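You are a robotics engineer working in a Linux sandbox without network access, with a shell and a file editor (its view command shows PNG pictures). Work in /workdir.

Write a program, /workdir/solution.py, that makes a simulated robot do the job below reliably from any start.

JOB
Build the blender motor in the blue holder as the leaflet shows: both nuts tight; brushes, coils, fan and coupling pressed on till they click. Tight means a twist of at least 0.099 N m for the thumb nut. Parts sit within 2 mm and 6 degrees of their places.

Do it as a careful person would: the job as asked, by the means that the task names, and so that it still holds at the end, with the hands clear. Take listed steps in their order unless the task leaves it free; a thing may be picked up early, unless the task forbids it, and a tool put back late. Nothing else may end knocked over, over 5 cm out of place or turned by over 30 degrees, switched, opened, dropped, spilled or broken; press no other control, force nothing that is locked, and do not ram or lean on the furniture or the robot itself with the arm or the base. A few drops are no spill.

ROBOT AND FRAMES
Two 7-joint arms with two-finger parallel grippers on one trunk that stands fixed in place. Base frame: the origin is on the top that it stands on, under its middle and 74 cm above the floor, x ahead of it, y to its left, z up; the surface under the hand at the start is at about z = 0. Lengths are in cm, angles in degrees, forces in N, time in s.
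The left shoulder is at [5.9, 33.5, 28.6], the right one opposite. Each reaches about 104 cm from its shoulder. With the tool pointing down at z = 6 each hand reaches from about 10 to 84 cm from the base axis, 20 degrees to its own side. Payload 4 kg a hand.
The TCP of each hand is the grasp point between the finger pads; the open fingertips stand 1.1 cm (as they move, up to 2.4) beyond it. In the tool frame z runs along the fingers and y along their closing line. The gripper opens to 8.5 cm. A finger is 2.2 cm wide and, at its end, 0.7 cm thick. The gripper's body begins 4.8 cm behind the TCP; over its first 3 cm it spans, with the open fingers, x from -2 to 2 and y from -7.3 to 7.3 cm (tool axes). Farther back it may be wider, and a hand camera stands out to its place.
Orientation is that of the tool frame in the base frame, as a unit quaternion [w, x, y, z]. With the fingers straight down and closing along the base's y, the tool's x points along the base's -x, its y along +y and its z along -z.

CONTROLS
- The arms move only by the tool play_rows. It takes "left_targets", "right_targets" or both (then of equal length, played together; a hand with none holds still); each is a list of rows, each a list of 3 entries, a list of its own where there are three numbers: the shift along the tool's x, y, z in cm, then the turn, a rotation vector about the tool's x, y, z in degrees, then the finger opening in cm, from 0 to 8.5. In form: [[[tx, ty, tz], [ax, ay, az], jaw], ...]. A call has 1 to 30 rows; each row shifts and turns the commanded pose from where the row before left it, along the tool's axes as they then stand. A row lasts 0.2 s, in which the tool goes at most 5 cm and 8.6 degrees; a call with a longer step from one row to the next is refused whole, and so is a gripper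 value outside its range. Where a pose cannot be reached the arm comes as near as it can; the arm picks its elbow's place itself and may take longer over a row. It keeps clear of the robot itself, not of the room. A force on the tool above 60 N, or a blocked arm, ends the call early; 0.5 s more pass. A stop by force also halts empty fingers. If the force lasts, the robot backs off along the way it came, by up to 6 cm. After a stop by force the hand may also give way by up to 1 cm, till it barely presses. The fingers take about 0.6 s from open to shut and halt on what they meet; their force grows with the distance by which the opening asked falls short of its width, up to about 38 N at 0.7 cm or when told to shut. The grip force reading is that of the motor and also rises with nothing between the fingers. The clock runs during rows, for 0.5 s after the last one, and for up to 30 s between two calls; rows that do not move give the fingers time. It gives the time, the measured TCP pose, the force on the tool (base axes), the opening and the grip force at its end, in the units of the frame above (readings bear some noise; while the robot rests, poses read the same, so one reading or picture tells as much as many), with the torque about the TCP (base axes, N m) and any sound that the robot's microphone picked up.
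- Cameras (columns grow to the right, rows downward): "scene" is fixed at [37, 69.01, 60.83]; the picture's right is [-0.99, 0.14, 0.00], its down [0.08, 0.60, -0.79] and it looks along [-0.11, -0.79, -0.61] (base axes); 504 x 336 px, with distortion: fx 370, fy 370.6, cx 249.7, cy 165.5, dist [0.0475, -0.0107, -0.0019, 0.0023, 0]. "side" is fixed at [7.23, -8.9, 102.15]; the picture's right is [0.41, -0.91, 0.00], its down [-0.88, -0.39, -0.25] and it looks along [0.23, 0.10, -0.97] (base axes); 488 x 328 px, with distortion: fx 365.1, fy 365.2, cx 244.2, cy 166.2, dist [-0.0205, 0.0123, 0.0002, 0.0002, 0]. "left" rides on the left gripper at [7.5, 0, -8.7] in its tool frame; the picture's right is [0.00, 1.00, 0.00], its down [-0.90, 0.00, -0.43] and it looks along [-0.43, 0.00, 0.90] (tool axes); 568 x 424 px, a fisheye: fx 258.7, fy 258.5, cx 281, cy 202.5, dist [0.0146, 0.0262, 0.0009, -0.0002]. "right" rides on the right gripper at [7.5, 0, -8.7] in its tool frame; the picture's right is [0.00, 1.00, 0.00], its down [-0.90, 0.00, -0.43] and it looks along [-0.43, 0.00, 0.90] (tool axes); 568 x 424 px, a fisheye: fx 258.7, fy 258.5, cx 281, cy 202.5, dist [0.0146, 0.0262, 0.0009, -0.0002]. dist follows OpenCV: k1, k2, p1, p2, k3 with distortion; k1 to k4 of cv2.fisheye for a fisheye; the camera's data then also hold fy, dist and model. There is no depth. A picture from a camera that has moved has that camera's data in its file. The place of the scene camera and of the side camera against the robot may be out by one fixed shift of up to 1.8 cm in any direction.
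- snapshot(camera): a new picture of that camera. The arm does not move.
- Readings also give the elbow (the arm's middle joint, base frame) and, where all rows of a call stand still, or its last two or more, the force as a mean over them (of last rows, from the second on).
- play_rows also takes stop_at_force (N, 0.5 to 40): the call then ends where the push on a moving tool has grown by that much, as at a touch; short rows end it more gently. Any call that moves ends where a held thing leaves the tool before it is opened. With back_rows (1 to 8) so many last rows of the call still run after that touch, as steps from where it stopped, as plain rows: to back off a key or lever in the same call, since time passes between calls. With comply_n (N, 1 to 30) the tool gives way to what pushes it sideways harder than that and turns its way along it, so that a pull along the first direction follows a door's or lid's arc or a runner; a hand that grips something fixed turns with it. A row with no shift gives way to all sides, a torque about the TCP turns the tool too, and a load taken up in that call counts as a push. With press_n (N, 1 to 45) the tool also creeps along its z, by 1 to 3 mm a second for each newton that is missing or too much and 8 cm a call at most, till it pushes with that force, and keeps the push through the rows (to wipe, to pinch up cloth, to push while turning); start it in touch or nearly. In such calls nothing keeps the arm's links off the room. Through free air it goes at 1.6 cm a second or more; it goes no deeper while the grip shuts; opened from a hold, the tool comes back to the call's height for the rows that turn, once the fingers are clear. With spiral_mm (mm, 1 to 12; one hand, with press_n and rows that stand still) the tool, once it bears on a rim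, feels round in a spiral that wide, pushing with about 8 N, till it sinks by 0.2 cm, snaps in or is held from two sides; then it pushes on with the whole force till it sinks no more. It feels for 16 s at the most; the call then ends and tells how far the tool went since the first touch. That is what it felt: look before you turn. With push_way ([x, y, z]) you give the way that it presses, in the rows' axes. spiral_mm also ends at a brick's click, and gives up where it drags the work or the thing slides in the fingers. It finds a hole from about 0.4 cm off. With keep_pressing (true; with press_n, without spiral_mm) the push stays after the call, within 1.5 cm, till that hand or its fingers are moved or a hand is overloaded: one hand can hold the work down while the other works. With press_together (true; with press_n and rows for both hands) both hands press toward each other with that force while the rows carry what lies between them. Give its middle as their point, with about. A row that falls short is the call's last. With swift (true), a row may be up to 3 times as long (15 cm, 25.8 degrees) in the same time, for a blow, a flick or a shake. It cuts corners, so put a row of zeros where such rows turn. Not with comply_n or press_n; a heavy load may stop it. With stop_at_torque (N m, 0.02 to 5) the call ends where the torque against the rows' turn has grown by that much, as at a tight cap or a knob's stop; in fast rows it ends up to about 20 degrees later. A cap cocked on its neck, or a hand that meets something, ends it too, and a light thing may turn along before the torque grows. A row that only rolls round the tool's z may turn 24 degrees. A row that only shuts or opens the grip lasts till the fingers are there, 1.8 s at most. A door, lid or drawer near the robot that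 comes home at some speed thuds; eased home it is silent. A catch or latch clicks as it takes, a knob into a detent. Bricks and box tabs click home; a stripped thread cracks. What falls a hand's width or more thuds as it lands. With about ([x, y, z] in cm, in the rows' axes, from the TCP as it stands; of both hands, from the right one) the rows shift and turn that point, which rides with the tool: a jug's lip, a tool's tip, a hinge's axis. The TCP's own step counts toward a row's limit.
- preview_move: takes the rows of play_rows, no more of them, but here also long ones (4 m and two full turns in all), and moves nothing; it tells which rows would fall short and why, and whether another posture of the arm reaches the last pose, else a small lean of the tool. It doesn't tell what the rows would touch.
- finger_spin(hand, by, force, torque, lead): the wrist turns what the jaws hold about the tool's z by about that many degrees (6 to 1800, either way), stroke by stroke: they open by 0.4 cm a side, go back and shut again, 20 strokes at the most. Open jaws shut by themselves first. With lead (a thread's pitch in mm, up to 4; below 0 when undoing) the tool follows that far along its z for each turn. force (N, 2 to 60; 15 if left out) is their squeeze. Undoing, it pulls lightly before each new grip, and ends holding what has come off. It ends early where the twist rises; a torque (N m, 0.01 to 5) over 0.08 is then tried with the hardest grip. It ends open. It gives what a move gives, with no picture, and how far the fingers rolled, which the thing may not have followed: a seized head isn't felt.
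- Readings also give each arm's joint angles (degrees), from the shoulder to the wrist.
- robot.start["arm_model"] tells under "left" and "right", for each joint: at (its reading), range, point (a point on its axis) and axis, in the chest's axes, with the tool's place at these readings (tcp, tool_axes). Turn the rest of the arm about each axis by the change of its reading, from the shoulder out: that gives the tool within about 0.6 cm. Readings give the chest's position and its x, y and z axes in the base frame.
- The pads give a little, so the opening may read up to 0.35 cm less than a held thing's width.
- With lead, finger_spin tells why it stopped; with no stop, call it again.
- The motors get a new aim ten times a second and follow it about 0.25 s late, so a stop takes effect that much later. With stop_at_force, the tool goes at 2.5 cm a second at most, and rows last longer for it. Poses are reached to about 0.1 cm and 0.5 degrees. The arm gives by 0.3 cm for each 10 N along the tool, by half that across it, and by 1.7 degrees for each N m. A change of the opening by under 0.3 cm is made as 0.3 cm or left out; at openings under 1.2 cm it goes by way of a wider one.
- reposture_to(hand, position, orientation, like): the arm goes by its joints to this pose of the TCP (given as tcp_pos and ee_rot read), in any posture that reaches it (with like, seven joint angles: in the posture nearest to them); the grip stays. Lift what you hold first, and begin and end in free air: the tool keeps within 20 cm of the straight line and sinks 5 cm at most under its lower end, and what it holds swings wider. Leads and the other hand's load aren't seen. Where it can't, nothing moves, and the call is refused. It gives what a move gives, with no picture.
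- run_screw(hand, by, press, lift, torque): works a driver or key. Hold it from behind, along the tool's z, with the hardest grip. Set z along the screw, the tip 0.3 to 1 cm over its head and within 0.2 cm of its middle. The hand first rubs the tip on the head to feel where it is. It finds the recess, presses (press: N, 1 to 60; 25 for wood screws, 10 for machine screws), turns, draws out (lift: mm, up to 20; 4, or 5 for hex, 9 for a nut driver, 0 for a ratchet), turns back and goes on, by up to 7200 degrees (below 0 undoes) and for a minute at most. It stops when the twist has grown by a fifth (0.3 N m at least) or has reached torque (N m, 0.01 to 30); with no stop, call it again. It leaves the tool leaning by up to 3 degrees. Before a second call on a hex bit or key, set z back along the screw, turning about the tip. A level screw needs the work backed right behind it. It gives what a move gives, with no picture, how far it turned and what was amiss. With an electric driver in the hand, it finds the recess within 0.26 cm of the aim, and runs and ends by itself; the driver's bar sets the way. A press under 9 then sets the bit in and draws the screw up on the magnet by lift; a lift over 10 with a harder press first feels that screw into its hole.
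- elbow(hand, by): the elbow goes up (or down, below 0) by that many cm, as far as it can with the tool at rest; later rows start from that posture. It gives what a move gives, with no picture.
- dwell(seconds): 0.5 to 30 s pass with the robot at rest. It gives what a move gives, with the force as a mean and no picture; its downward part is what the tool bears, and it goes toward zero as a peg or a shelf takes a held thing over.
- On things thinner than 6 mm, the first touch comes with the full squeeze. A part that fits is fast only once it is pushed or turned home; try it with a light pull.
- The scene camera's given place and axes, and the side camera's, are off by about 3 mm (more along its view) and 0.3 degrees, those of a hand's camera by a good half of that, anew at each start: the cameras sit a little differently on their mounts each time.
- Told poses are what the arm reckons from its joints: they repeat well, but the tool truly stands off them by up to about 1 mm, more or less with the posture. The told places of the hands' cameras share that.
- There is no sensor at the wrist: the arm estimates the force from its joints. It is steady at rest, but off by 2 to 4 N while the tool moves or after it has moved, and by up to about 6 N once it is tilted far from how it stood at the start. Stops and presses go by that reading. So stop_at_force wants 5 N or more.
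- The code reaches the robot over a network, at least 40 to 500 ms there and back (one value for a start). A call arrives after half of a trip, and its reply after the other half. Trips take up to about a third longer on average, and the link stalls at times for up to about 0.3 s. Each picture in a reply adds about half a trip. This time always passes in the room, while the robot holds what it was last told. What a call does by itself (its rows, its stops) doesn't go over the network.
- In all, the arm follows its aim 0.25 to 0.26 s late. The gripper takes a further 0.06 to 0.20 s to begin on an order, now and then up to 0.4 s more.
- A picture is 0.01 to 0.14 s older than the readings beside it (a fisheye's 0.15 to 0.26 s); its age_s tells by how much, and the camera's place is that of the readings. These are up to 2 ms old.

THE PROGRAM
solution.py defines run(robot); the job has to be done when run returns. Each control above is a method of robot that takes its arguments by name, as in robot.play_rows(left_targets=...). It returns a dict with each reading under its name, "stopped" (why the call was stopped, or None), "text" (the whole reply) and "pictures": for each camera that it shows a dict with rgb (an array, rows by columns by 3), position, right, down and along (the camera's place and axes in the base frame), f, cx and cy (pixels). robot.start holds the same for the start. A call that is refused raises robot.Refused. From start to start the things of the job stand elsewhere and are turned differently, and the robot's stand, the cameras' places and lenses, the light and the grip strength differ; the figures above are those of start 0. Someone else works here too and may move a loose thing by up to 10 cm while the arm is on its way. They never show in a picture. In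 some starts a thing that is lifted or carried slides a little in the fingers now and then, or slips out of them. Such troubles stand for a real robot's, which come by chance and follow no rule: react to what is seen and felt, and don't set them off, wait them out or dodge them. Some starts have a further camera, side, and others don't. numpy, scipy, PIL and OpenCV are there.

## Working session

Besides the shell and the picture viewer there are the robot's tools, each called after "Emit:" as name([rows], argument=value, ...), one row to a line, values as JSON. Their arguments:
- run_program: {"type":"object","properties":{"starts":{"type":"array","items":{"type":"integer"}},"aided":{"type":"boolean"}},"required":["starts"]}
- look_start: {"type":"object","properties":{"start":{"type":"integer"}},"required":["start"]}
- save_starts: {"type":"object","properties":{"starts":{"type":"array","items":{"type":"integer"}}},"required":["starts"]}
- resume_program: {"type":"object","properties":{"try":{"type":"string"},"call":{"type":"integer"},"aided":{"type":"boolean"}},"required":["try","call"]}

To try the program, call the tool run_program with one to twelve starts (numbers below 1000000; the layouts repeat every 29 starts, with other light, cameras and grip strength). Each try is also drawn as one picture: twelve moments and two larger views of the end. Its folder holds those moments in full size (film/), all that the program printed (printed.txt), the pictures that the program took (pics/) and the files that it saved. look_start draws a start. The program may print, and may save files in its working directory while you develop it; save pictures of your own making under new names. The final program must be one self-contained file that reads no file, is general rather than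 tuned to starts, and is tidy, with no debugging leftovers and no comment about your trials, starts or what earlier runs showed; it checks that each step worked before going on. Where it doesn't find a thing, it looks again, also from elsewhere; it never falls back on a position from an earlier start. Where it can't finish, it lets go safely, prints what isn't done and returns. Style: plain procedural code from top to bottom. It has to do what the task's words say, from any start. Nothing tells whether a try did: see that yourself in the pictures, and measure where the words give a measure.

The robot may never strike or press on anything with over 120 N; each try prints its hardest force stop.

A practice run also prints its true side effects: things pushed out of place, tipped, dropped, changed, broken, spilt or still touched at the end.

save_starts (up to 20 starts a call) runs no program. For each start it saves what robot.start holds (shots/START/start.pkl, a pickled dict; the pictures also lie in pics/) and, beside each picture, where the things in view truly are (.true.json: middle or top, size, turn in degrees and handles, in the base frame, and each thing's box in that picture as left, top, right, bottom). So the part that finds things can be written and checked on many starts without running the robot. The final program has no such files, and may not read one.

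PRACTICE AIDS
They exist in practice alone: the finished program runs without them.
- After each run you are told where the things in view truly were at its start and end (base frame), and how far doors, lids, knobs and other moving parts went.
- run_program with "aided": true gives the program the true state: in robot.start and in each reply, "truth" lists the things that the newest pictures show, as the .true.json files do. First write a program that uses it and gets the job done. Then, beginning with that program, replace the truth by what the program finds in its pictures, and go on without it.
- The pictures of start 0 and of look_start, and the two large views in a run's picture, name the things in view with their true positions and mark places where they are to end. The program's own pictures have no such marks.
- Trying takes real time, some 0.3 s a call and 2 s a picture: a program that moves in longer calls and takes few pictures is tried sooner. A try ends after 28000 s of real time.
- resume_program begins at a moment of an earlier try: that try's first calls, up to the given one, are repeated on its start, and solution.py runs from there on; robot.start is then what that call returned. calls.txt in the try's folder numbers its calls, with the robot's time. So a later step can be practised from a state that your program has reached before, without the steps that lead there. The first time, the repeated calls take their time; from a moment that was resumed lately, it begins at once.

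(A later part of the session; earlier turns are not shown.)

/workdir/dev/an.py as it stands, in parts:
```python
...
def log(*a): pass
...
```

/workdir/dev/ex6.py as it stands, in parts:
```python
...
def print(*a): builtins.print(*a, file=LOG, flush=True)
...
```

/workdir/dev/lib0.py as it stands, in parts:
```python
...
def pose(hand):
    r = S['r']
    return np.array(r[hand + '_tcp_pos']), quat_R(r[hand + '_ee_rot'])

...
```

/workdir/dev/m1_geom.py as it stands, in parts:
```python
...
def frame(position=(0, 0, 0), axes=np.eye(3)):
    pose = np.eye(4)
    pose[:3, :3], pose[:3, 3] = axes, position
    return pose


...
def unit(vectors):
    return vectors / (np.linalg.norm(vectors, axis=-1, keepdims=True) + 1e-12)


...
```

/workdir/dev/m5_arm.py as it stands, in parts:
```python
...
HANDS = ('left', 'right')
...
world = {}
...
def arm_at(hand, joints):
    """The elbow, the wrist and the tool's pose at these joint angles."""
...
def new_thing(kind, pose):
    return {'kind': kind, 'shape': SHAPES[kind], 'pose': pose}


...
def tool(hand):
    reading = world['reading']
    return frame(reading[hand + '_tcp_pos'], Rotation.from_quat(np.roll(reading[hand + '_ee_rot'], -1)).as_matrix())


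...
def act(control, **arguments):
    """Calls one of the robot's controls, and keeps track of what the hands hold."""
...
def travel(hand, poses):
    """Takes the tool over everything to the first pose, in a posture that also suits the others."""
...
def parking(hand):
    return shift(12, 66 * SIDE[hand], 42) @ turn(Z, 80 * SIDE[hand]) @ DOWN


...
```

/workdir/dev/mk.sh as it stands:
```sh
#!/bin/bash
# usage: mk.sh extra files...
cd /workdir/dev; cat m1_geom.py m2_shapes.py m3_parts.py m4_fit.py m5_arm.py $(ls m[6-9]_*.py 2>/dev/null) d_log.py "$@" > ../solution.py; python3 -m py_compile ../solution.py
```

Emit:
run_program(starts=[0,1,2,3,5,7,11,13], aided=true)

```text
start 0: the program ran to its end; ended at 2635 s after 1496 calls; force stops 0; side effects: none; picture: runs/027_start0/film.png
truly, at the start (base frame, cm): wound stator middle [30.7, 28.4, 2.5], turned -88.0 degrees; wound rotor middle [34.5, -0.9, 6.7], turned -100.0 degrees; brush plate middle [31.1, 18.4, 1.3], turned -88.0 degrees; bridge bracket middle [40.2, 28.7, 1.6], turned -88.0 degrees; shaft bearing middle [29.5, -20.1, 0.8], turned -112.0 degrees; long spacer middle [27.1, -26.1, 1.4], turned -112.0 degrees; short spacer middle [24.7, -32.1, 0.9], turned -112.0 degrees; shaft bearing middle [35.2, -22.4, 0.8], turned -112.0 degrees; long spacer middle [32.8, -28.4, 1.4], turned -112.0 degrees; short spacer middle [30.4, -34.4, 0.9], turned -112.0 degrees; thumb nut middle [41.0, -24.6, 1.1], turned -112.0 degrees; carbon brush middle [35.2, -23.4, 1.8], turned -96.0 degrees; choke coil middle [15.9, 12.8, 0.6], turned 3.0 degrees; thumb nut middle [38.6, -30.7, 1.1], turned -112.0 degrees; carbon brush middle [8.8, 23.5, 0.6], turned 125.0 degrees; choke coil middle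 [10.3, 1.5, 0.6], turned -176.0 degrees
truly, at the end (base frame, cm): wound stator middle [25.1, 0.0, 4.4], turned -89.0 degrees; wound rotor middle [25.0, 0.0, 6.8], turned -88.0 degrees; brush plate middle [25.1, 0.0, 6.9], turned -90.0 degrees; bridge bracket middle [25.1, 0.1, 8.2], turned -90.0 degrees; shaft bearing middle [25.0, 0.0, 1.5], turned -120.0 degrees; long spacer middle [25.1, -2.2, 2.1], turned -89.0 degrees; shaft bearing middle [25.0, 0.0, 9.4], turned -90.0 degrees; long spacer middle [25.0, 2.3, 2.1], turned -119.0 degrees; thumb nut middle [25.0, -2.2, 9.7], turned 179.0 degrees; carbon brush middle [26.9, 0.0, 7.4], turned 91.0 degrees; choke coil middle [22.9, 0.0, 9.5], turned -85.0 degrees; thumb nut middle [25.0, 2.3, 9.7], turned -123.0 degrees; carbon brush middle [23.2, 0.0, 7.4], turned 91.0 degrees; choke coil middle [27.2, 0.1, 9.5], turned -17.0 degrees; cooling fan middle [25.0, 0.0, 11.4], turned -120.0 degrees; star coupling middle [25.0, 0.0, 12.9], turned -30.0 degrees
The motor is built.

start 1: the program ran to its end; ended at 796 s after 486 calls; force stops 0; side effects: mo long1 is still touched; picture: runs/027_start1/film.png
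truly, at the start (base frame, cm): wound stator middle [85.0, 11.4, 2.5], turned 162.0 degrees; wound rotor middle [51.2, -9.5, 6.7], turned 177.0 degrees; brush plate middle [75.5, 14.5, 1.3], turned 162.0 degrees; bridge bracket middle [82.1, 2.3, 1.6], turned 162.0 degrees; shaft bearing middle [25.6, 13.8, 0.8], turned -157.0 degrees; long spacer middle [19.7, 11.2, 1.4], turned -157.0 degrees; short spacer middle [13.7, 8.6, 0.9], turned -157.0 degrees; shaft bearing middle [28.1, 8.1, 0.8], turned -157.0 degrees; long spacer middle [22.2, 5.5, 1.4], turned -157.0 degrees; short spacer middle [16.2, 2.9, 0.9], turned -157.0 degrees; thumb nut middle [30.6, 2.4, 1.1], turned -157.0 degrees; carbon brush middle [46.2, -15.3, 0.6], turned -144.0 degrees; choke coil middle [74.8, -7.9, 0.6], turned 101.0 degrees; thumb nut middle [24.6, -0.2, 1.1], turned -157.0 degrees; carbon brush middle [40.3, -4.1, 0.6], turned -163.0 degrees; choke coil middle [60.7, 1.6, 0.6], turned -99.0 degrees
truly, at the end (base frame, cm): wound stator middle [85.0, 11.4, 2.5], turned 162.0 degrees; wound rotor middle [51.2, -9.5, 6.7], turned 177.0 degrees; brush plate middle [75.5, 14.5, 1.3], turned 162.0 degrees; bridge bracket middle [82.1, 2.3, 1.6], turned 162.0 degrees; shaft bearing middle [25.6, 13.8, 0.8], turned -157.0 degrees; long spacer middle [19.7, 11.2, 1.4], turned -157.0 degrees; shaft bearing middle [49.6, 5.4, 1.8], turned 175.0 degrees; long spacer middle [51.9, 4.7, 31.3], turned -177.0 degrees; short spacer middle [16.2, 2.9, 0.9], turned -157.0 degrees; thumb nut middle [30.6, 2.4, 1.1], turned -157.0 degrees; carbon brush middle [46.2, -15.3, 0.6], turned -144.0 degrees; choke coil middle [74.8, -7.9, 0.6], turned 101.0 degrees; thumb nut middle [24.6, -0.2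, 1.1], turned -157.0 degrees; carbon brush middle [40.3, -4.1, 0.6], turned -163.0 degrees; choke coil middle [60.7, 1.6, 0.6], turned -99.0 degrees; cooling fan middle [72.6, 5.4, 0.9], turned 162.0 degrees
Trying again: the right hand found no way
Trying again: the right hand found no way
Trying again: the right hand found no way
Trying again: the right hand found no way
Trying again: the right hand found no way
Trying again: the right hand found no way
Trying again: the right hand found no way
Trying again: the right hand found no way
Trying again: the right hand found no way
Trying again: the right hand found no way
Trying again: the right hand found no way
Trying again: the long spacer is not where it was
Trying again: the long spacer did not go in
Trying again: there is no room for the long spacer
Trying again: there is no room for the long spacer
Trying again: there is no room for the long spacer
Trying again: there is no room for the long spacer
Trying again: there is no room for the long spacer
Trying again: there is no room for the long spacer
Trying again: there is no room for the long spacer
Trying again: there is no room for the long spacer
Trying again: there is no room for the long spacer
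Trying again: there is no room for the long spacer
Trying again: there is no room for the long spacer
Trying again: there is no room for the long spacer
Not fitted: long spacer, long spacer, stator, short spacer, short spacer, rotor, plate, brush, brush, bridge, bearing, nut, nut, coil, coil, fan, coupling

start 2: the program ran to its end; ended at 1285 s after 695 calls; force stops 0; side effects: mo brush1 is still touched; picture: runs/027_start2/film.png
truly, at the start (base frame, cm): wound stator middle [81.1, 2.0, 2.5], turned 180.0 degrees; wound rotor middle [50.6, -3.1, 6.7], turned -174.0 degrees; brush plate middle [71.1, 2.1, 1.3], turned 180.0 degrees; bridge bracket middle [81.1, -7.5, 1.6], turned 180.0 degrees; shaft bearing middle [30.3, 10.6, 0.8], turned 147.0 degrees; long spacer middle [24.8, 14.1, 1.4], turned 147.0 degrees; short spacer middle [19.3, 17.6, 0.9], turned 147.0 degrees; shaft bearing middle [26.9, 5.3, 0.8], turned 147.0 degrees; long spacer middle [21.4, 8.9, 1.4], turned 147.0 degrees; short spacer middle [16.0, 12.4, 0.9], turned 147.0 degrees; thumb nut middle [23.6, 0.1, 1.1], turned 147.0 degrees; carbon brush middle [52.4, -14.3, 0.6], turned 64.0 degrees; choke coil middle [33.4, 5.3, 0.6], turned -44.0 degrees; thumb nut middle [18.1, 3.6, 1.1], turned 147.0 degrees; carbon brush middle [39.6, -12.0, 0.6], turned 180.0 degrees; choke coil middle [61.2, 14.3, 0.6], turned -130.0 degrees
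truly, at the end (base frame, cm): wound stator middle [50.1, 5.0, 4.4], turned 180.0 degrees; wound rotor middle [50.0, 5.0, 6.8], turned -164.0 degrees; brush plate middle [50.1, 5.0, 6.9], turned 180.0 degrees; bridge bracket middle [81.1, -7.5, 1.6], turned 180.0 degrees; shaft bearing middle [50.0, 5.0, 1.5], turned 90.0 degrees; long spacer middle [52.3, 5.0, 2.1], turned 120.0 degrees; short spacer middle [52.3, 5.0, 6.2], turned 147.0 degrees; shaft bearing middle [26.9, 5.3, 0.8], turned 147.0 degrees; long spacer middle [47.8, 5.0, 2.1], turned 123.0 degrees; short spacer middle [47.8, 5.0, 6.2], turned 121.0 degrees; thumb nut middle [23.6, 0.1, 1.1], turned 147.0 degrees; carbon brush middle [36.6, 28.0, 0.6], turned 0.0 degrees; choke coil middle [33.4, 5.3, 0.6], turned -44.0 degrees; thumb nut middle [18.1, 3.6, 1.1], turned 147.0 degrees; carbon brush middle [67.3, -26.7, 80.3], turned -134.0 degrees; choke coil middle [61.2, 14.3, 0.6], turned -130.0 degrees
Trying again: the brush did not go in
Trying again: the brush did not go in
Trying again: the brush is not where it was
Trying again: the left hand found no way
Trying again: there is no room for the brush
Trying again: there is no room for the brush
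Trying again: there is no room for the brush
Trying again: there is no room for the brush
Trying again: there is no room for the brush
Trying again: there is no room for the brush
Trying again: there is no room for the brush
Trying again: there is no room for the brush
Trying again: there is no room for the brush
Not fitted: brush, brush, bridge, bearing, nut, nut, coil, coil, fan, coupling

start 3: the program ran to its end; ended at 475 s after 275 calls; force stops 0; side effects: mo stator is still touched; picture: runs/027_start3/film.png
truly, at the start (base frame, cm): wound stator middle [18.6, -21.3, 2.5], turned 12.0 degrees; wound rotor middle [46.0, 2.7, 6.7], turned -3.0 degrees; brush plate middle [28.4, -19.3, 1.3], turned 12.0 degrees; bridge bracket middle [16.7, -12.0, 1.6], turned 12.0 degrees; shaft bearing middle [63.3, -13.4, 0.8], turned -2.0 degrees; long spacer middle [69.8, -13.6, 1.4], turned -2.0 degrees; short spacer middle [76.3, -13.8, 0.9], turned -2.0 degrees; shaft bearing middle [63.5, -7.2, 0.8], turned -2.0 degrees; long spacer middle [70.0, -7.4, 1.4], turned -2.0 degrees; short spacer middle [76.5, -7.6, 0.9], turned -2.0 degrees; thumb nut middle [63.7, -1.0, 1.1], turned -2.0 degrees; carbon brush middle [48.9, -22.8, 0.6], turned 102.0 degrees; choke coil middle [91.0, -7.8, 0.6], turned -54.0 degrees; thumb nut middle [70.2, -1.2, 1.1], turned -2.0 degrees; carbon brush middle [54.1, -5.4, 0.6], turned 26.0 degrees; choke coil middle [36.8, 8.7, 0.6], turned 62.0 degrees
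truly, at the end (base frame, cm): wound stator middle [45.9, -45.6, 78.5], turned 120.0 degrees; wound rotor middle [46.0, 2.7, 6.7], turned -3.0 degrees; brush plate middle [28.4, -19.3, 1.3], turned 12.0 degrees; bridge bracket middle [16.7, -12.0, 1.6], turned 12.0 degrees; shaft bearing middle [45.0, -10.0, 1.5], turned -13.0 degrees; long spacer middle [42.7, -10.1, 2.1], turned 36.0 degrees; short spacer middle [76.3, -13.8, 0.9], turned -2.0 degrees; shaft bearing middle [63.5, -7.2, 0.8], turned -2.0 degrees; long spacer middle [47.2, -9.9, 2.1], turned -6.0 degrees; short spacer middle [76.5, -7.6, 0.9], turned -2.0 degrees; thumb nut middle [63.7, -1.0, 1.1], turned -2.0 degrees; carbon brush middle [48.9, -22.8, 0.6], turned 102.0 degrees; choke coil middle [91.0, -7.8, 0.6], turned -54.0 degrees; thumb nut middle [70.2, -1.2, 1.1], turned -2.0 degrees; carbon brush middle [54.1, -5.4, 0.6], turned 26.0 degrees; choke coil middle [36.8, 8.7, 0.6], turned 62.0 degrees
Trying again: the left hand found no way
Trying again: there is no room for the stator
Trying again: there is no room for the stator
Trying again: there is no room for the stator
Trying again: there is no room for the stator
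Trying again: there is no room for the stator
Trying again: there is no room for the stator
Trying again: there is no room for the stator
Trying again: there is no room for the stator
Trying again: there is no room for the stator
Trying again: there is no room for the stator
Trying again: there is no room for the stator
Trying again: there is no room for the stator
Trying again: there is no room for the stator
Trying again: there is no room for the stator
Not fitted: stator, short spacer, short spacer, rotor, plate, brush, brush, bridge, bearing, nut, nut, coil, coil, fan, coupling

start 5: the program ran to its end; ended at 1362 s after 738 calls; force stops 0; side effects: mo brush0 is still touched; picture: runs/027_start5/film.png
truly, at the start (base frame, cm): wound stator middle [81.7, 10.9, 2.5], turned -165.0 degrees; wound rotor middle [50.4, -9.8, 6.7], turned -167.0 degrees; brush plate middle [72.0, 8.3, 1.3], turned -165.0 degrees; bridge bracket middle [84.1, 1.7, 1.6], turned -165.0 degrees; shaft bearing middle [29.8, 10.1, 0.8], turned 174.0 degrees; long spacer middle [23.4, 10.7, 1.4], turned 174.0 degrees; short spacer middle [16.9, 11.4, 0.9], turned 174.0 degrees; shaft bearing middle [29.2, 3.9, 0.8], turned 174.0 degrees; long spacer middle [22.7, 4.6, 1.4], turned 174.0 degrees; short spacer middle [16.3, 5.2, 0.9], turned 174.0 degrees; thumb nut middle [28.6, -2.3, 1.1], turned 174.0 degrees; carbon brush middle [70.4, 1.0, 1.0], turned 96.0 degrees; choke coil middle [20.4, -1.3, 1.0], turned 10.0 degrees; thumb nut middle [22.1, -1.6, 1.1], turned 174.0 degrees; carbon brush middle [66.8, 9.3, 1.2], turned 105.0 degrees; choke coil middle [21.5, -17.4, 0.6], turned -100.0 degrees
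truly, at the end (base frame, cm): wound stator middle [50.0, 4.9, 4.4], turned -180.0 degrees; wound rotor middle [50.0, 4.9, 6.8], turned -149.0 degrees; brush plate middle [50.0, 5.0, 6.9], turned -180.0 degrees; bridge bracket middle [84.1, 1.7, 1.6], turned -165.0 degrees; shaft bearing middle [48.4, 19.6, 0.4], turned 161.0 degrees; long spacer middle [52.2, 5.0, 2.1], turned 150.0 degrees; short spacer middle [52.2, 5.0, 6.2], turned 180.0 degrees; shaft bearing middle [50.0, 4.9, 1.5], turned 122.0 degrees; long spacer middle [47.7, 4.9, 2.1], turned 134.0 degrees; short spacer middle [47.7, 4.9, 6.2], turned -180.0 degrees; thumb nut middle [28.6, -2.3, 1.1], turned 174.0 degrees; carbon brush middle [84.6, 5.3, 86.9], turned 100.0 degrees; choke coil middle [20.4, -1.3, 1.0], turned 10.0 degrees; thumb nut middle [22.1, -1.6, 1.1], turned 174.0 degrees; carbon brush middle [66.8, 9.3, 1.2], turned 105.0 degrees; choke coil middle [21.5, -17.4, 0.6], turned -100.0 degrees
Trying again: the right hand found no way
Trying again: the right hand found no way
Trying again: the right hand found no way
Trying again: the right hand found no way
Trying again: the right hand found no way
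Trying again: the right hand found no way
Trying again: the right hand found no way
Trying again: the right hand found no way
Trying again: the right hand found no way
Trying again: the right hand found no way
Trying again: the left hand found no way
Trying again: there is no room for the brush
Trying again: there is no room for the brush
Trying again: there is no room for the brush
Trying again: there is no room for the brush
Trying again: there is no room for the brush
Trying again: there is no room for the brush
Trying again: there is no room for the brush
Trying again: there is no room for the brush
Trying again: there is no room for the brush
Trying again: there is no room for the brush
Trying again: there is no room for the brush
Trying again: there is no room for the brush
Trying again: there is no room for the brush
Not fitted: brush, brush, bridge, bearing, nut, nut, coil, coil, fan, coupling

start 7: the program ran to its end; ended at 1103 s after 569 calls; force stops 0; side effects: mo rotor is still touched; picture: runs/027_start7/film.png
truly, at the start (base frame, cm): wound stator middle [76.4, 7.5, 2.5], turned 180.0 degrees; wound rotor middle [45.8, 2.0, 6.7], turned -179.0 degrees; brush plate middle [66.4, 7.5, 1.3], turned 180.0 degrees; bridge bracket middle [76.4, -2.0, 1.6], turned 180.0 degrees; shaft bearing middle [27.0, 10.2, 0.8], turned 180.0 degrees; long spacer middle [20.5, 10.2, 1.4], turned -180.0 degrees; short spacer middle [14.0, 10.2, 0.9], turned -180.0 degrees; shaft bearing middle [27.0, 4.0, 0.8], turned 180.0 degrees; long spacer middle [20.5, 4.0, 1.4], turned -180.0 degrees; short spacer middle [14.0, 4.0, 0.9], turned -180.0 degrees; thumb nut middle [27.0, -2.2, 1.1], turned -180.0 degrees; carbon brush middle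 [40.3, -8.3, 0.6], turned 141.0 degrees; choke coil middle [56.6, 9.3, 0.6], turned 152.0 degrees; thumb nut middle [20.5, -2.2, 1.1], turned -180.0 degrees; carbon brush middle [45.2, -5.9, 0.6], turned 155.0 degrees; choke coil middle [3.8, 6.6, 0.6], turned 34.0 degrees
truly, at the end (base frame, cm): wound stator middle [45.0, 10.3, 4.5], turned 180.0 degrees; wound rotor middle [45.0, 10.6, 6.9], turned -165.0 degrees; brush plate middle [45.0, 10.5, 7.0], turned 180.0 degrees; bridge bracket middle [76.4, -2.0, 1.6], turned 180.0 degrees; shaft bearing middle [45.0, 10.0, 1.7], turned 120.0 degrees; long spacer middle [42.7, 10.1, 2.2], turned 179.0 degrees; short spacer middle [42.8, 10.4, 6.3], turned 180.0 degrees; shaft bearing middle [27.0, 4.0, 0.8], turned 180.0 degrees; long spacer middle [47.3, 10.1, 2.2], turned 117.0 degrees; short spacer middle [47.3, 10.4, 6.3], turned 178.0 degrees; thumb nut middle [27.0, -2.2, 1.1], turned 180.0 degrees; carbon brush middle [40.3, -8.3, 0.6], turned 141.0 degrees; choke coil middle [56.6, 9.3, 0.6], turned 152.0 degrees; thumb nut middle [20.5, -2.2, 1.1], turned 180.0 degrees; carbon brush middle [45.0, 8.7, 8.1], turned 180.0 degrees; choke coil middle [3.8, 6.6, 0.6], turned 34.0 degrees
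Trying again: the left hand found no way
Trying again: the left hand found no way
Trying again: the left hand found no way
Trying again: the left hand found no way
Trying again: the left hand found no way
Trying again: the left hand found no way
Trying again: the left hand found no way
Trying again: the left hand found no way
Trying again: the left hand found no way
Trying again: the left hand found no way
Trying again: the left hand found no way
Trying again: the left hand found no way
Not fitted: brush, brush, bridge, bearing, nut, nut, coil, coil, fan, coupling

start 11: the program ran to its end; ended at 2005 s after 1185 calls; force stops 0; side effects: mo choke0 is still touched; picture: runs/027_start11/film.png
truly, at the start (base frame, cm): wound stator middle [19.0, -8.7, 2.5], turned -1.0 degrees; wound rotor middle [49.7, 7.9, 6.7], turned -2.0 degrees; brush plate middle [29.0, -8.8, 1.3], turned -1.0 degrees; bridge bracket middle [19.1, 0.8, 1.6], turned -1.0 degrees; shaft bearing middle [62.3, -13.7, 0.8], turned -16.0 degrees; long spacer middle [68.6, -15.5, 1.4], turned -16.0 degrees; short spacer middle [74.8, -17.3, 0.9], turned -16.0 degrees; shaft bearing middle [64.0, -7.7, 0.8], turned -16.0 degrees; long spacer middle [70.3, -9.5, 1.4], turned -16.0 degrees; short spacer middle [76.5, -11.3, 0.9], turned -16.0 degrees; thumb nut middle [65.8, -1.7, 1.1], turned -16.0 degrees; carbon brush middle [28.1, 25.1, 0.6], turned 63.0 degrees; choke coil middle [26.2, 5.2, 1.4], turned -105.0 degrees; thumb nut middle [72.0, -3.5, 1.1], turned -16.0 degrees; carbon brush middle [69.8, 7.4, 0.6], turned -95.0 degrees; choke coil middle [52.3, 1.5, 0.6], turned -1.0 degrees
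truly, at the end (base frame, cm): wound stator middle [50.0, -5.0, 4.4], turned -1.0 degrees; wound rotor middle [50.0, -5.0, 6.8], turned -18.0 degrees; brush plate middle [50.0, -5.0, 6.9], turned -1.0 degrees; bridge bracket middle [50.0, -5.0, 8.2], turned -1.0 degrees; shaft bearing middle [50.0, -5.0, 9.4], turned -12.0 degrees; long spacer middle [47.8, -5.0, 2.1], turned -2.0 degrees; short spacer middle [47.8, -5.0, 6.2], turned 12.0 degrees; shaft bearing middle [50.0, -5.0, 1.5], turned -31.0 degrees; long spacer middle [52.3, -5.0, 2.1], turned -16.0 degrees; short spacer middle [52.2, -5.0, 6.2], turned -2.0 degrees; thumb nut middle [52.3, -5.1, 9.7], turned -77.0 degrees; carbon brush middle [50.0, -6.8, 7.4], turned -1.0 degrees; choke coil middle [31.6, 9.8, 66.0], turned -93.0 degrees; thumb nut middle [47.8, -5.0, 9.7], turned -60.0 degrees; carbon brush middle [50.0, -3.1, 7.4], turned 180.0 degrees; choke coil middle [52.3, 1.5, 0.6], turned -1.0 degrees
Trying again: the long spacer is not where it was
Trying again: the right hand found no way
Trying again: there is no room for the coil
Trying again: there is no room for the coil
Trying again: there is no room for the coil
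Trying again: there is no room for the coil
Trying again: there is no room for the coil
Trying again: there is no room for the coil
Trying again: there is no room for the coil
Trying again: there is no room for the coil
Trying again: there is no room for the coil
Trying again: there is no room for the coil
Trying again: there is no room for the coil
Trying again: there is no room for the coil
Trying again: there is no room for the coil
Not fitted: coil, coil, fan, coupling

start 13: the program ran to its end; ended at 1703 s after 981 calls; force stops 0; side effects: none; picture: runs/027_start13/film.png
truly, at the start (base frame, cm): wound stator middle [84.1, 9.0, 2.5], turned -179.0 degrees; wound rotor middle [53.8, 2.3, 6.7], turned 180.0 degrees; brush plate middle [74.1, 8.8, 1.3], turned -179.0 degrees; bridge bracket middle [84.4, -0.5, 1.6], turned -179.0 degrees; shaft bearing middle [37.0, 10.2, 0.8], turned 180.0 degrees; long spacer middle [30.5, 10.2, 1.4], turned -180.0 degrees; short spacer middle [24.0, 10.2, 0.9], turned -180.0 degrees; shaft bearing middle [37.0, 4.0, 0.8], turned 180.0 degrees; long spacer middle [30.5, 4.0, 1.4], turned -180.0 degrees; short spacer middle [24.0, 4.0, 0.9], turned -180.0 degrees; thumb nut middle [37.0, -2.2, 1.1], turned -180.0 degrees; carbon brush middle [62.5, 21.4, 0.6], turned 75.0 degrees; choke coil middle [28.3, -10.0, 0.6], turned -13.0 degrees; thumb nut middle [30.5, -2.2, 1.1], turned -180.0 degrees; carbon brush middle [49.2, 13.3, 1.2], turned 143.0 degrees; choke coil middle [20.3, -12.4, 0.6], turned -179.0 degrees
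truly, at the end (base frame, cm): wound stator middle [55.1, 10.0, 4.4], turned 180.0 degrees; wound rotor middle [55.0, 10.0, 6.8], turned -180.0 degrees; brush plate middle [55.1, 10.0, 7.0], turned -180.0 degrees; bridge bracket middle [84.4, -0.5, 1.6], turned -179.0 degrees; shaft bearing middle [55.0, 10.0, 1.5], turned -151.0 degrees; long spacer middle [52.8, 10.0, 2.1], turned -89.0 degrees; short spacer middle [57.3, 10.0, 6.2], turned -172.0 degrees; shaft bearing middle [37.0, 4.0, 0.8], turned -180.0 degrees; long spacer middle [57.3, 10.0, 2.1], turned -155.0 degrees; short spacer middle [52.8, 9.9, 6.2], turned -168.0 degrees; thumb nut middle [37.0, -2.2, 1.1], turned -180.0 degrees; carbon brush middle [62.5, 21.4, 0.6], turned 75.0 degrees; choke coil middle [28.3, -10.0, 0.6], turned -13.0 degrees; thumb nut middle [30.5, -2.2, 1.1], turned -180.0 degrees; carbon brush middle [55.0, 11.9, 7.4], turned -180.0 degrees; choke coil middle [20.3, -12.4, 0.6], turned -179.0 degrees
Trying again: the right hand found no way
Trying again: the brush did not go in
Trying again: the fingers met something over the brush
Trying again: the fingers met something over the brush
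Trying again: the fingers met something over the brush
Trying again: the fingers met something over the brush
Trying again: the fingers met something over the brush
Trying again: the fingers met something over the brush
Not fitted: brush, brush, bridge, bearing, nut, nut, coil, coil, fan, coupling
```

```bash
cd /workdir/dev; for s in 1 2 3 5 7 11 13; do echo "## $s"; grep -m1 -B7 'TROUBLE.*no way' ../runs/027_start$s/log.txt | grep -v 'present\|truth' | sed 's/  */ /g' | cut -c1-250; done
```

```text
## 1
refused it found no way there; nothing moved [-63.4 -11.6 -96.3 70.9 -22.2 79.9 17.5] [-19.24 -1.98 -58.34 64.97 -9.63 96.73 -5.84] [ 24.92 7.65 -20.38 59.05 2.93 113.55 -29.18]
refused it found no way there; nothing moved [-63.4 -11.6 -96.3 70.9 -22.2 79.9 17.5] [-29.79 6.76 -66.5 70.02 -13.09 76.05 1.81] [ 37.43 43.49 -6.91 68.25 5.14 68.34 -29.57]
refused it found no way there; nothing moved [-63.4 -11.6 -96.3 70.9 -22.2 79.9 17.5] [-29.78 6.22 -66.53 68.93 -13.17 77.67 1.89] [ 37.47 41.86 -7. 64.99 4.9 73.22 -29.33]
refused it found no way there; nothing moved [-63.4 -11.6 -96.3 70.9 -22.2 79.9 17.5] [-29.65 5.46 -66.52 65.4 -13.31 81.95 2.09] [ 37.84 39.59 -6.96 54.39 4.47 86.05 -28.74]
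refused it found no way there; nothing moved [-63.4 -11.6 -96.3 70.9 -22.2 79.9 17.5] [-29.34 5.79 -66.34 59.87 -13.37 87.12 2.33] [ 38.77 40.58 -6.42 37.8 4.29 101.57 -28.01]
refused it found no way there; nothing moved [-63.4 -11.6 -96.3 70.9 -22.2 79.9 17.5] [-29.22 4.67 -66.29 56.85 -13.4 91.25 2.44] [ 39.14 37.21 -6.28 28.76 4.19 113.94 -27.67]
refused it found no way there; nothing moved [-63.4 -11.6 -96.3 70.9 -22.2 79.9 17.5] [-19.24 -1.98 -58.34 64.97 -9.63 96.73 -5.84] [ 24.92 7.65 -20.38 59.05 2.93 113.55 -29.18]
TROUBLE the right hand found no way
## 2
refused it found no way there; nothing moved [ 28.1 32.5 -43.6 62.7 -130.3 -55.5 -66. ] [ 27.82 31.86 -25.39 51.18 -63.51 27.09 -3.87] [ 27.53 31.22 -7.18 39.66 3.28 109.68 58.26]
refused it found no way there; nothing moved [ 28. 33.2 -35.1 56.1 -96.1 -14.5 -34.8] [ 22.59 24.37 -31.06 57.47 -63.34 28.32 -4.15] [ 11.76 6.72 -22.97 60.2 2.17 113.97 57.14]
refused it found no way there; nothing moved [ 28. 33.2 -35.1 56.1 -96.1 -14.5 -34.8] [ 27.08 33.14 -26.21 64.59 -62.62 12.38 -4.28] [25.24 33.03 -8.43 81.58 4.34 66.13 56.75]
refused it found no way there; nothing moved [ 28. 33.2 -35.1 56.1 -96.1 -14.5 -34.8] [ 26.62 31.38 -21.92 64.15 -46.17 32.23 11.22] [25.25 29.56 -8.75 72.19 3.75 78.95 57.24]
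refused it found no way there; nothing moved [ 28. 33.2 -35.1 56.1 -96.1 -14.5 -34.8] [ 27.31 31.66 -26.2 57.1 -62.94 21.32 -3.97] [25.93 28.58 -8.4 59.1 3.39 92.97 57.69]
refused it found no way there; nothing moved [ 28. 33.2 -35.1 56.1 -96.1 -14.5 -34.8] [ 27.84 32.54 -25.79 50.62 -62.97 26.89 -3.78] [ 27.53 31.22 -7.18 39.66 3.28 109.68 58.26]
refused it found no way there; nothing moved [ 28. 33.2 -35.1 56.1 -96.1 -14.5 -34.8] [ 22.59 24.37 -31.06 57.47 -63.34 28.32 -4.15] [ 11.76 6.72 -22.97 60.2 2.17 113.97 57.14]
TROUBLE the left hand found no way
## 3
refused it found no way there; nothing moved [ 52.9 40.9 -31.6 43.6 -92.6 -14.7 -65.5] [ 42.57 28.95 -31.15 49.83 -60.96 28.08 -60.68] [ 21.92 5.05 -30.26 62.28 2.31 113.64 -51.05]
refused it found no way there; nothing moved [ 52.9 40.9 -31.6 43.6 -92.6 -14.7 -65.5] [ 48.61 42.09 -19.26 55.64 -43.99 27.47 -58.19] [ 44.33 43.28 -6.92 67.68 4.61 69.63 -50.89]
refused it found no way there; nothing moved [ 52.9 40.9 -31.6 43.6 -92.6 -14.7 -65.5] [ 48.63 41.41 -19.3 54.24 -44.09 29.54 -58.11] [ 44.36 41.92 -6.99 64.87 4.42 73.78 -50.72]
refused it found no way there; nothing moved [ 52.9 40.9 -31.6 43.6 -92.6 -14.7 -65.5] [ 50.18 40.48 -23.38 47.15 -60.39 19.07 -60.41] [ 44.74 39.65 -6.95 54.26 4.02 86.61 -50.24]
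refused it found no way there; nothing moved [ 52.9 40.9 -31.6 43.6 -92.6 -14.7 -65.5] [ 50.49 40.82 -23.2 41.61 -60.45 24.25 -60.21] [ 45.67 40.67 -6.41 37.64 3.84 102.16 -49.63]
refused it found no way there; nothing moved [ 52.9 40.9 -31.6 43.6 -92.6 -14.7 -65.5] [ 50.36 38.16 -23.38 41.42 -60.55 27.1 -60.25] [ 45.27 32.69 -6.93 37.07 3.54 110.7 -49.75]
refused it found no way there; nothing moved [ 52.9 40.9 -31.6 43.6 -92.6 -14.7 -65.5] [ 42.57 28.95 -31.15 49.83 -60.96 28.08 -60.68] [ 21.92 5.05 -30.26 62.28 2.31 113.64 -51.05]
TROUBLE the left hand found no way
## 5
refused it found no way there; nothing moved [-63.5 -12.4 -97.5 71. -21. 77.5 16.7] [-16.91 -1.05 -56.56 63.34 -8.92 95.68 -6.07] [ 29.69 10.3 -15.61 55.69 3.17 113.87 -28.84]
refused it found no way there; nothing moved [-63.5 -12.4 -97.5 71. -21. 77.5 16.7] [-29.87 6.16 -67.31 70.19 -12.25 74.31 1.31] [ 37.39 43.29 -6.94 68.58 5.25 67.93 -29.47]
refused it found no way there; nothing moved [-63.5 -12.4 -97.5 71. -21. 77.5 16.7] [-29.86 5.62 -67.34 69.12 -12.33 75.92 1.39] [ 37.43 41.67 -7.03 65.36 5.01 72.75 -29.22]
refused it found no way there; nothing moved [-63.5 -12.4 -97.5 71. -21. 77.5 16.7] [-29.73 4.85 -67.33 65.6 -12.48 80.19 1.6 ] [ 37.8 39.36 -6.99 54.81 4.57 85.56 -28.61]
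refused it found no way there; nothing moved [-63.5 -12.4 -97.5 71. -21. 77.5 16.7] [-29.43 5.16 -67.15 60.12 -12.54 85.34 1.85] [ 38.72 40.29 -6.45 38.35 4.38 101.01 -27.86]
refused it found no way there; nothing moved [-63.5 -12.4 -97.5 71. -21. 77.5 16.7] [-29.31 4.02 -67.11 57.14 -12.58 89.45 1.97] [ 39.08 36.87 -6.33 29.41 4.27 113.34 -27.5 ]
refused it found no way there; nothing moved [-63.5 -12.4 -97.5 71. -21. 77.5 16.7] [-16.91 -1.05 -56.56 63.34 -8.92 95.68 -6.07] [ 29.69 10.3 -15.61 55.69 3.17 113.87 -28.84]
TROUBLE the right hand found no way
## 7
fit brush [118, 119] [45.06 8.56 6.83] moved [-0.07 0.05 0.01] [-0.01 -0. 2.39] q 0.414
=== step brush 3 call 556
plan brush ('left', array([3.54, 0. , 0. , 0.45, 0.59, 0.9 ]), 'to', array([45., 8., 7.]), array([-0., -0., 1.]))
 . 557 t1070 play l 2 [45.11 8.47 13.02] F [ 2. -1. 1.] w 2.08 0.0 
TROUBLE the left hand found no way
## 11
 . 1152 t1979 play r 2 [31.17 9.56 52.03] F [-1. 2. 1.] w 1.2 35.1 
refused it found no way there; nothing moved [-61.9 -16.5 -98. 68. -20.2 78.6 41.3] [-22.66 -4.77 -60.11 63.95 -8.88 96.21 46.75] [ 16.58 6.96 -22.23 59.9 2.44 113.82 52.2 ]
refused it found no way there; nothing moved [-61.9 -16.5 -98. 68. -20.2 78.6 41.3] [-16. 9.64 -52.95 72.27 -7.82 73.4 46.57] [29.9 35.78 -7.91 76.54 4.55 68.21 51.84]
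refused it found no way there; nothing moved [-61.9 -16.5 -98. 68. -20.2 78.6 41.3] [-15.92 8.07 -53.04 67.45 -8.09 79.76 46.83] [30.05 32.65 -8.08 66.91 4.01 80.93 52.36]
refused it found no way there; nothing moved [-61.9 -16.5 -98. 68. -20.2 78.6 41.3] [-15.54 7.81 -52.83 60.56 -8.26 86.89 47.09] [30.82 32.12 -7.66 53.13 3.69 95.18 52.88]
refused it found no way there; nothing moved [-61.9 -16.5 -98. 68. -20.2 78.6 41.3] [-14.72 9.73 -52.22 49.55 -8.26 95.93 47.47] [ 32.45 35.97 -6.44 31.1 3.69 113.26 53.64]
refused it found no way there; nothing moved [-61.9 -16.5 -98. 68. -20.2 78.6 41.3] [-22.66 -4.77 -60.11 63.95 -8.88 96.21 46.75] [ 16.58 6.96 -22.23 59.9 2.44 113.82 52.2 ]
TROUBLE the right hand found no way
## 13
refused it found no way there; nothing moved [-60. -13.8 -98.5 73.4 -26.2 64.2 25.9] [-11. 14.18 -52.37 54.1 -11. 83.65 14.25] [ 37.99 42.15 -6.24 34.8 4.2 103.1 2.6 ]
refused it found no way there; nothing moved [-60. -13.8 -98.5 73.4 -26.2 64.2 25.9] [-11.18 10.16 -52.6 53.94 -11.13 87.82 14.21] [ 37.64 34.12 -6.71 34.49 3.94 111.43 2.52]
refused it found no way there; nothing moved [-60. -13.8 -98.5 73.4 -26.2 64.2 25.9] [-10.87 21.91 -52.09 55.51 -10.74 74.51 14.22] [38.27 57.61 -5.68 37.62 4.72 84.82 2.54]
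refused it found no way there; nothing moved [-60. -13.8 -98.5 73.4 -26.2 64.2 25.9] [-10.78 21.75 -52.07 53.46 -10.78 76.72 14.31] [38.43 57.29 -5.64 33.51 4.65 89.24 2.73]
refused it found no way there; nothing moved [-60. -13.8 -98.5 73.4 -26.2 64.2 25.9] [-10.66 19.89 -52.06 50.03 -10.85 81.99 14.46] [38.67 53.58 -5.63 26.65 4.5 99.78 3.02]
refused it found no way there; nothing moved [-60. -13.8 -98.5 73.4 -26.2 64.2 25.9] [-11. 14.18 -52.37 54.1 -11. 83.65 14.25] [ 37.99 42.15 -6.24 34.8 4.2 103.1 2.6 ]
refused it found no way there; nothing moved [-60. -13.8 -98.5 73.4 -26.2 64.2 25.9] [-11.18 10.16 -52.6 53.94 -11.13 87.82 14.21] [ 37.64 34.12 -6.71 34.49 3.94 111.43 2.52]
TROUBLE the right hand found no way
```

```bash
cd /workdir/dev; grep '^stroke\|^spin' ../runs/027_start0/log.txt | head -38 | sed 's/  */ /g' | cut -c1-330 | awk 'NR>7'
```

```text
stroke 7 0.11 (47.0, 9.3) 0.11 (43.0, 9.3) -0.01 (-37.0, 9.3) 0.00 (-37.0, 9.3) 0.00 (-37.0, 9.3)
stroke 8 0.10 (-37.0, 9.3) 0.05 (-37.0, 9.3) 0.28 (-118.0, 9.3) 0.27 (-118.0, 9.3) 0.26 (-118.0, 9.3)
stroke 9 -0.15 (-118.0, 9.3) -0.16 (-118.0, 9.3) 0.02 (162.0, 9.3) 0.01 (162.0, 9.3) -0.02 (162.0, 9.3)
spin 0.00 (93.0, 9.3) [ 0.24 0.45 69.94] [-0.02 0.03 -0.02] clock: 1425.6 | fingers rolled: 70.0 | strokes: 2
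spin -0.18 (18.0, 9.2) [-0.16 -0.17 70.05] [ 0.06 0.1 -0.01] clock: 1435.9 | fingers rolled: 70.0 | strokes: 2
spin 0.10 (-52.0, 9.2) [ 0.37 0.13 69.94] [-0.14 -0.06 -0.01] clock: 1446.2 | fingers rolled: 70.0 | strokes: 2
stroke 13 0.16 (-52.0, 9.2) 0.17 (-52.0, 9.2) 0.07 (-131.0, 9.2) 0.08 (-131.0, 9.2) 0.11 (-131.0, 9.2)
stroke 14 -0.03 (-131.0, 9.2) -0.05 (-131.0, 9.2) 0.04 (142.0, 9.2) 0.04 (143.0, 9.2) 0.06 (143.0, 9.2)
stroke 15 0.03 (143.0, 9.2) 0.07 (143.0, 9.2) -0.08 (53.0, 9.2) -0.08 (53.0, 9.2) -0.06 (53.0, 9.2)
stroke 16 0.19 (53.0, 9.2) 0.22 (52.0, 9.2) 0.21 (-36.0, 9.2) 0.22 (-36.0, 9.2) 0.18 (-36.0, 9.2)
stroke 17 -0.01 (-36.0, 9.2) -0.01 (-36.0, 9.2) 0.27 (-120.0, 9.1) 0.24 (-120.0, 9.1) 0.25 (-120.0, 9.1)
stroke 18 0.02 (-120.0, 9.1) 0.00 (-120.0, 9.1) 0.17 (160.0, 9.1) 0.13 (160.0, 9.1) 0.13 (160.0, 9.1)
stroke 19 0.18 (160.0, 9.1) 0.18 (160.0, 9.1) 0.09 (93.0, 9.1) 0.09 (93.0, 9.1) 0.08 (93.0, 9.1)
stroke 20 0.05 (93.0, 9.1) 0.05 (87.0, 9.1) 0.09 (6.0, 9.1) 0.13 (6.0, 9.1) 0.17 (6.0, 9.1)
stroke 21 0.06 (6.0, 9.1) 0.07 (6.0, 9.1) 0.09 (-83.0, 9.1) 0.06 (-83.0, 9.1) 0.09 (-83.0, 9.1)
stroke 22 0.01 (-83.0, 9.1) 0.05 (-83.0, 9.1) -0.18 (-166.0, 9.0) -0.16 (-166.0, 9.0) -0.18 (-166.0, 9.0)
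stroke 23 0.04 (-166.0, 9.0) 0.01 (-166.0, 9.0) 0.08 (113.0, 9.0) 0.10 (113.0, 9.0) 0.10 (113.0, 9.0)
stroke 24 -0.03 (113.0, 9.0) -0.05 (113.0, 9.0) 0.07 (35.0, 9.0) 0.08 (35.0, 9.0) 0.08 (35.0, 9.0)
stroke 25 0.04 (35.0, 9.0) 0.06 (39.0, 9.0) 0.12 (-40.0, 9.0) 0.12 (-40.0, 9.0) 0.17 (-40.0, 9.0)
stroke 26 0.05 (-40.0, 9.0) 0.04 (-40.0, 9.0) 0.14 (-126.0, 9.0) 0.13 (-126.0, 9.0) 0.14 (-127.0, 9.0)
stroke 27 0.13 (-127.0, 9.0) 0.06 (-127.0, 9.0) 0.27 (-170.0, 9.0) 0.21 (-170.0, 9.0) 0.12 (-170.0, 9.0)
stroke 28 -0.03 (-170.0, 9.0) 0.04 (-170.0, 9.0) 0.02 (-178.0, 9.0) 0.00 (-178.0, 9.0) 0.01 (-178.0, 9.0)
stroke 29 0.04 (-178.0, 9.0) 0.07 (-178.0, 9.0) -0.12 (-180.0, 9.0) -0.09 (-179.0, 9.0) -0.01 (-179.0, 9.0)
stroke 30 0.03 (-179.0, 9.0) 0.06 (-179.0, 9.0) 0.08 (179.0, 9.0) 0.08 (180.0, 9.0) 0.13 (180.0, 9.0)
stroke 31 0.00 (180.0, 9.0) 0.08 (180.0, 9.0) -0.05 (179.0, 9.0) -0.03 (179.0, 9.0) -0.03 (179.0, 9.0)
stroke 32 0.07 (179.0, 9.0) -0.04 (179.0, 9.0) -0.05 (179.0, 9.0) -0.04 (179.0, 9.0) 0.07 (179.0, 9.0)
stroke 33 0.09 (179.0, 9.0) 0.10 (179.0, 9.0) -0.06 (178.0, 9.0) -0.05 (178.0, 9.0) -0.03 (179.0, 9.0)
stroke 34 -0.04 (179.0, 9.0) -0.04 (178.0, 9.0) 0.06 (178.0, 9.0) 0.09 (178.0, 9.0) 0.13 (178.0, 9.0)
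spin -0.06 (178.0, 9.0) [-0.1 0.05 0.87] [ 0.03 0. -0.01] clock: 1631.9 | fingers rolled: 1.0 | strokes: 2 | stopped: the twist at the wrist rose to the torque asked for
spin 0.09 (178.0, 9.0) [-0. 0. 1.28] [ 0. 0.02 -0.03] clock: 1646.8 | fingers rolled: 1.0 | strokes: 2 | stopped: the twist at the wrist rose to the torque asked for
spin -0.11 (178.0, 9.0) [-0. -0. 0.87] [ 0.08 0.01 -0.01] clock: 1662.0 | fingers rolled: 2.0 | strokes: 2 | stopped: the twist at the wrist rose to the torque asked for
```

```bash
cd /workdir/dev; cat > k1.py <<'EOF'
exec(open('an.py').read()); import re
def path(hand,a,b):
    P=np.array([arm_at(hand,j)[2] for j in np.linspace(a,b,30)]); p=P[:,:3,3]
    d=unit(p[-1]-p[0]); off=(p-p[0])-((p-p[0])@d)[:,None]*d
    return p[0].round(0),p[-1].round(0),'dev %.0f sink %.1f'%(np.linalg.norm(off,axis=1).max(), min(p[0,2],p[-1,2])-p[:,2].min()), 'zdir',P[-1,:3,2].round(1)
for s,hand in ((1,'right'),(2,'left'),(3,'left'),(13,'right')):
    L=open(f'/workdir/runs/027_start{s}/log.txt').read().split('\n')
    i=[k for k,l in enumerate(L) if l.startswith('refused')][0]
    for l in L[i-3:i]: print('   ',re.sub(' +',' ',l)[:150])
    for l in [l for l in L[i:i+12] if l.startswith('refused')][:3]:
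        a,b,c=[np.array(x.split(),float) for x in re.findall(r'\[([^\]]*)\]',l)]
        print(s,a.round(0),b.round(0),*path(hand,a,b))
EOF
python3 k1.py; grep -c refused ../runs/027*/log.txt; grep -h ' repo ' ../runs/027*/log.txt | wc -l
```

```text
    grip bearing 23 moved [-0.01 -0.02 -0.01] q 0.697 | wide [ 0.03 -0.02 -0.07] [-0.02 0.66 -0. ] q 0.713 | true [-0.04 -0.08 0.03] 0
     . 118 t256 play r 5 [28.11 8.06 20.1 ] F [ 1. 0. -0.] w 2.21 42.4 
     . 119 t259 repo r 0 [32.72 5.8 47.36] F [0. 2. 0.] w 2.21 42.6 [-58 -10 -95 80 -20 71 17] 
1 [ -92.  -33. -133.   91.  -26.   67.   33.] [ -6.  17. -49.  74.  -5.  71.  -9.] [30.  7. 21.] [45.  1. 45.] dev 12 sink 0.0 zdir [ 0.1  0.5 -0.9]
1 [-58. -10. -95.  80. -20.  71.  17.] [-10.  15. -51.  67.  -8.  79.  -6.] [34.  5. 48.] [45. -1. 50.] dev 5 sink 0.0 zdir [ 0.1  0.5 -0.9]
1 [-58. -10. -95.  80. -20.  71.  17.] [-10.  15. -51.  59.  -8.  86.  -5.] [34.  5. 48.] [44. -2. 54.] dev 5 sink 0.0 zdir [ 0.1  0.5 -0.9]
     . view 130 right
    grip brush 130 moved [-0.05 -0.01 -0.01] q 0.726 | wide [-0.07 -0.01 0.02] [ 0.01 1.81 -0.04] q 0.766 | true [ 0. 0.04 -0.01] 90
     . 630 t1195 repo r 0 [42.06 -6.75 39.69] F [-2. -1. -1.] w 1.72 36.5 [ -97 -19 -101 84 -34 83 58] 
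2 [-140.  -58. -144.   84.  -36.   81.    7.] [-46.  22. -59.  87. -28.  79. 102.] [42. 14.  5.] [44. 14. 42.] dev 8 sink 0.0 zdir [-0.1 -0.7 -0.7]
2 [ -97.  -19. -101.   84.  -34.   83.   58.] [-49.  14. -61.  86. -30.  86. 100.] [43.  8. 40.] [40. 14. 45.] dev 4 sink 0.0 zdir [-0.1 -0.7 -0.7]
    grip stator 55 moved [-0.01 -0.01 0.01] q 0.853 | wide [-0.01 -0.01 0.01] [ 0.04 0.18 -0.11] q 0.853 | true [-0.01 0.07 0.09] 0
     . 244 t444 play l 5 [ 18.84 -21.34 20.09] F [ 0. -1. -2.] w 4.79 34.0 
     . 245 t447 repo l 0 [ 41.21 -38.63 30.06] F [ 0. -1. -1.] w 4.79 33.2 [ 55 44 -30 68 -114 -38 -92] 
3 [  58.   44.  -38.   70. -153.  -75. -107.] [ 51.  43. -23.  67. -74.  -0. -79.] [ 19. -22.  20.] [ 42. -46.  41.] dev 8 sink 0.0 zdir [ 0.3 -0.9 -0.3]
3 [  55.   44.  -30.   68. -114.  -38.  -92.] [ 52.  43. -22.  63. -75.   4. -78.] [ 41. -39.  30.] [ 41. -48.  45.] dev 3 sink 0.0 zdir [ 0.2 -0.9 -0.2]
3 [  54.   43.  -35.   61. -120.  -45.  -83.] [ 51.  42. -25.  53. -79.   4. -72.] [ 41. -39.  35.] [ 42. -49.  58.] dev 4 sink 0.0 zdir [ 0.3 -1.  -0. ]
     . view 31 right
    grip long spacer 31 moved [-0. -0. -0.] q 0.477 | wide [-0.05 -0.01 0.08] [0.01 1.01 0. ] q 0.487 | true [-0.11 0.01 0.23] 0
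     . 134 t294 repo r 0 [32.42 14.12 53.64] F [-2. 0. -1.] w 1.2 43.6 [-60 -14 -98 73 -26 64 26] 
13 [-100.  -48. -142.   94.  -36.   51.   32.] [ -8.  22. -51.  56.  -9.  74.  12.] [33.  9.  6.] [52.  3. 55.] dev 20 sink 0.0 zdir [ 0.2  0.7 -0.7]
13 [-60. -14. -98.  73. -26.  64.  26.] [-11.  22. -52.  53. -11.  77.  14.] [34. 14. 54.] [52.  1. 57.] dev 9 sink 0.0 zdir [ 0.2  0.7 -0.7]
13 [-60. -14. -98.  73. -26.  64.  26.] [-11.  20. -52.  50. -11.  82.  14.] [34. 14. 54.] [50. -0. 60.] dev 9 sink 0.0 zdir [ 0.2  0.7 -0.7]
../runs/027_start0/log.txt:2
../runs/027_start1/log.txt:136
../runs/027_start11/log.txt:18
../runs/027_start13/log.txt:15
../runs/027_start2/log.txt:12
../runs/027_start3/log.txt:11
../runs/027_start5/log.txt:133
../runs/027_start7/log.txt:0
1158
```

```bash
cd /workdir/dev; cat > x2.py <<'EOF'
def run(robot):
    world.update(robot=robot, reading=robot.start, things=[new_thing('trunk', frame())], lost=[], clicked=False, held=dict.fromkeys(HANDS), jaw=dict.fromkeys(HANDS, 8.5))
    world['aim'] = {hand: tool(hand) for hand in HANDS}
    travel('left', [parking('left')])
    hand = 'right'
    def go(like):
        like = np.array(like, float); pose = arm_at(hand, like)[2]
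        q = np.roll(Rotation.from_matrix(pose[:3, :3]).as_quat(), 1)
        t0 = time.time()
        try:
            r = act('reposture_to', hand=hand, position=pose[:3, 3].tolist(), orientation=q.tolist(), like=like.tolist())
            log('GO', like.round(0), '->', np.array(r[hand + '_joint angles']).round(0), pose[:3, 3].round(0), '%.1f' % (time.time() - t0))
        except robot.Refused as e: log('GO', like.round(0), 'REFUSED', e, pose[:3, 3].round(0), '%.1f' % (time.time() - t0))
    A, B = np.array([30, 35, -8, 76, 4, 68, 30]), np.array([-92, -33, -133, 91, -26, 67, 33])
    go(A)
    for s in np.linspace(0, 1, 7)[1:]: go(A + s * (B - A))
    for s in np.linspace(1, 0, 7)[1:]: go(A + s * (B - A))
    go(B); go(A); go(A + 0.66 * (B - A)); go(A + 0.33 * (B - A)); go(A)
    C = np.array([30, 35, -8, 76, -150, -68, -120])
    for s in np.linspace(0, 1, 7)[1:]: go(A + s * (C - A))
    for s in np.linspace(1, 0, 7)[1:]: go(A + s * (C - A))
    go(C); go(A)
    for d in ([0, 0, 0, 0, 0, 0, 130], [0, 0, 0, 0, 0, 0, -190], [0, 0, 0, 0, 0, -50, 0], [0, 0, 0, 0, 80, 0, 0], [-100, 0, 0, 0, 0, 0, 0], [0, -15, 0, -40, 0, 30, 0]):
        go(A + d); go(A)
EOF
./mk.sh x2.py
```

```text
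(no output)
```

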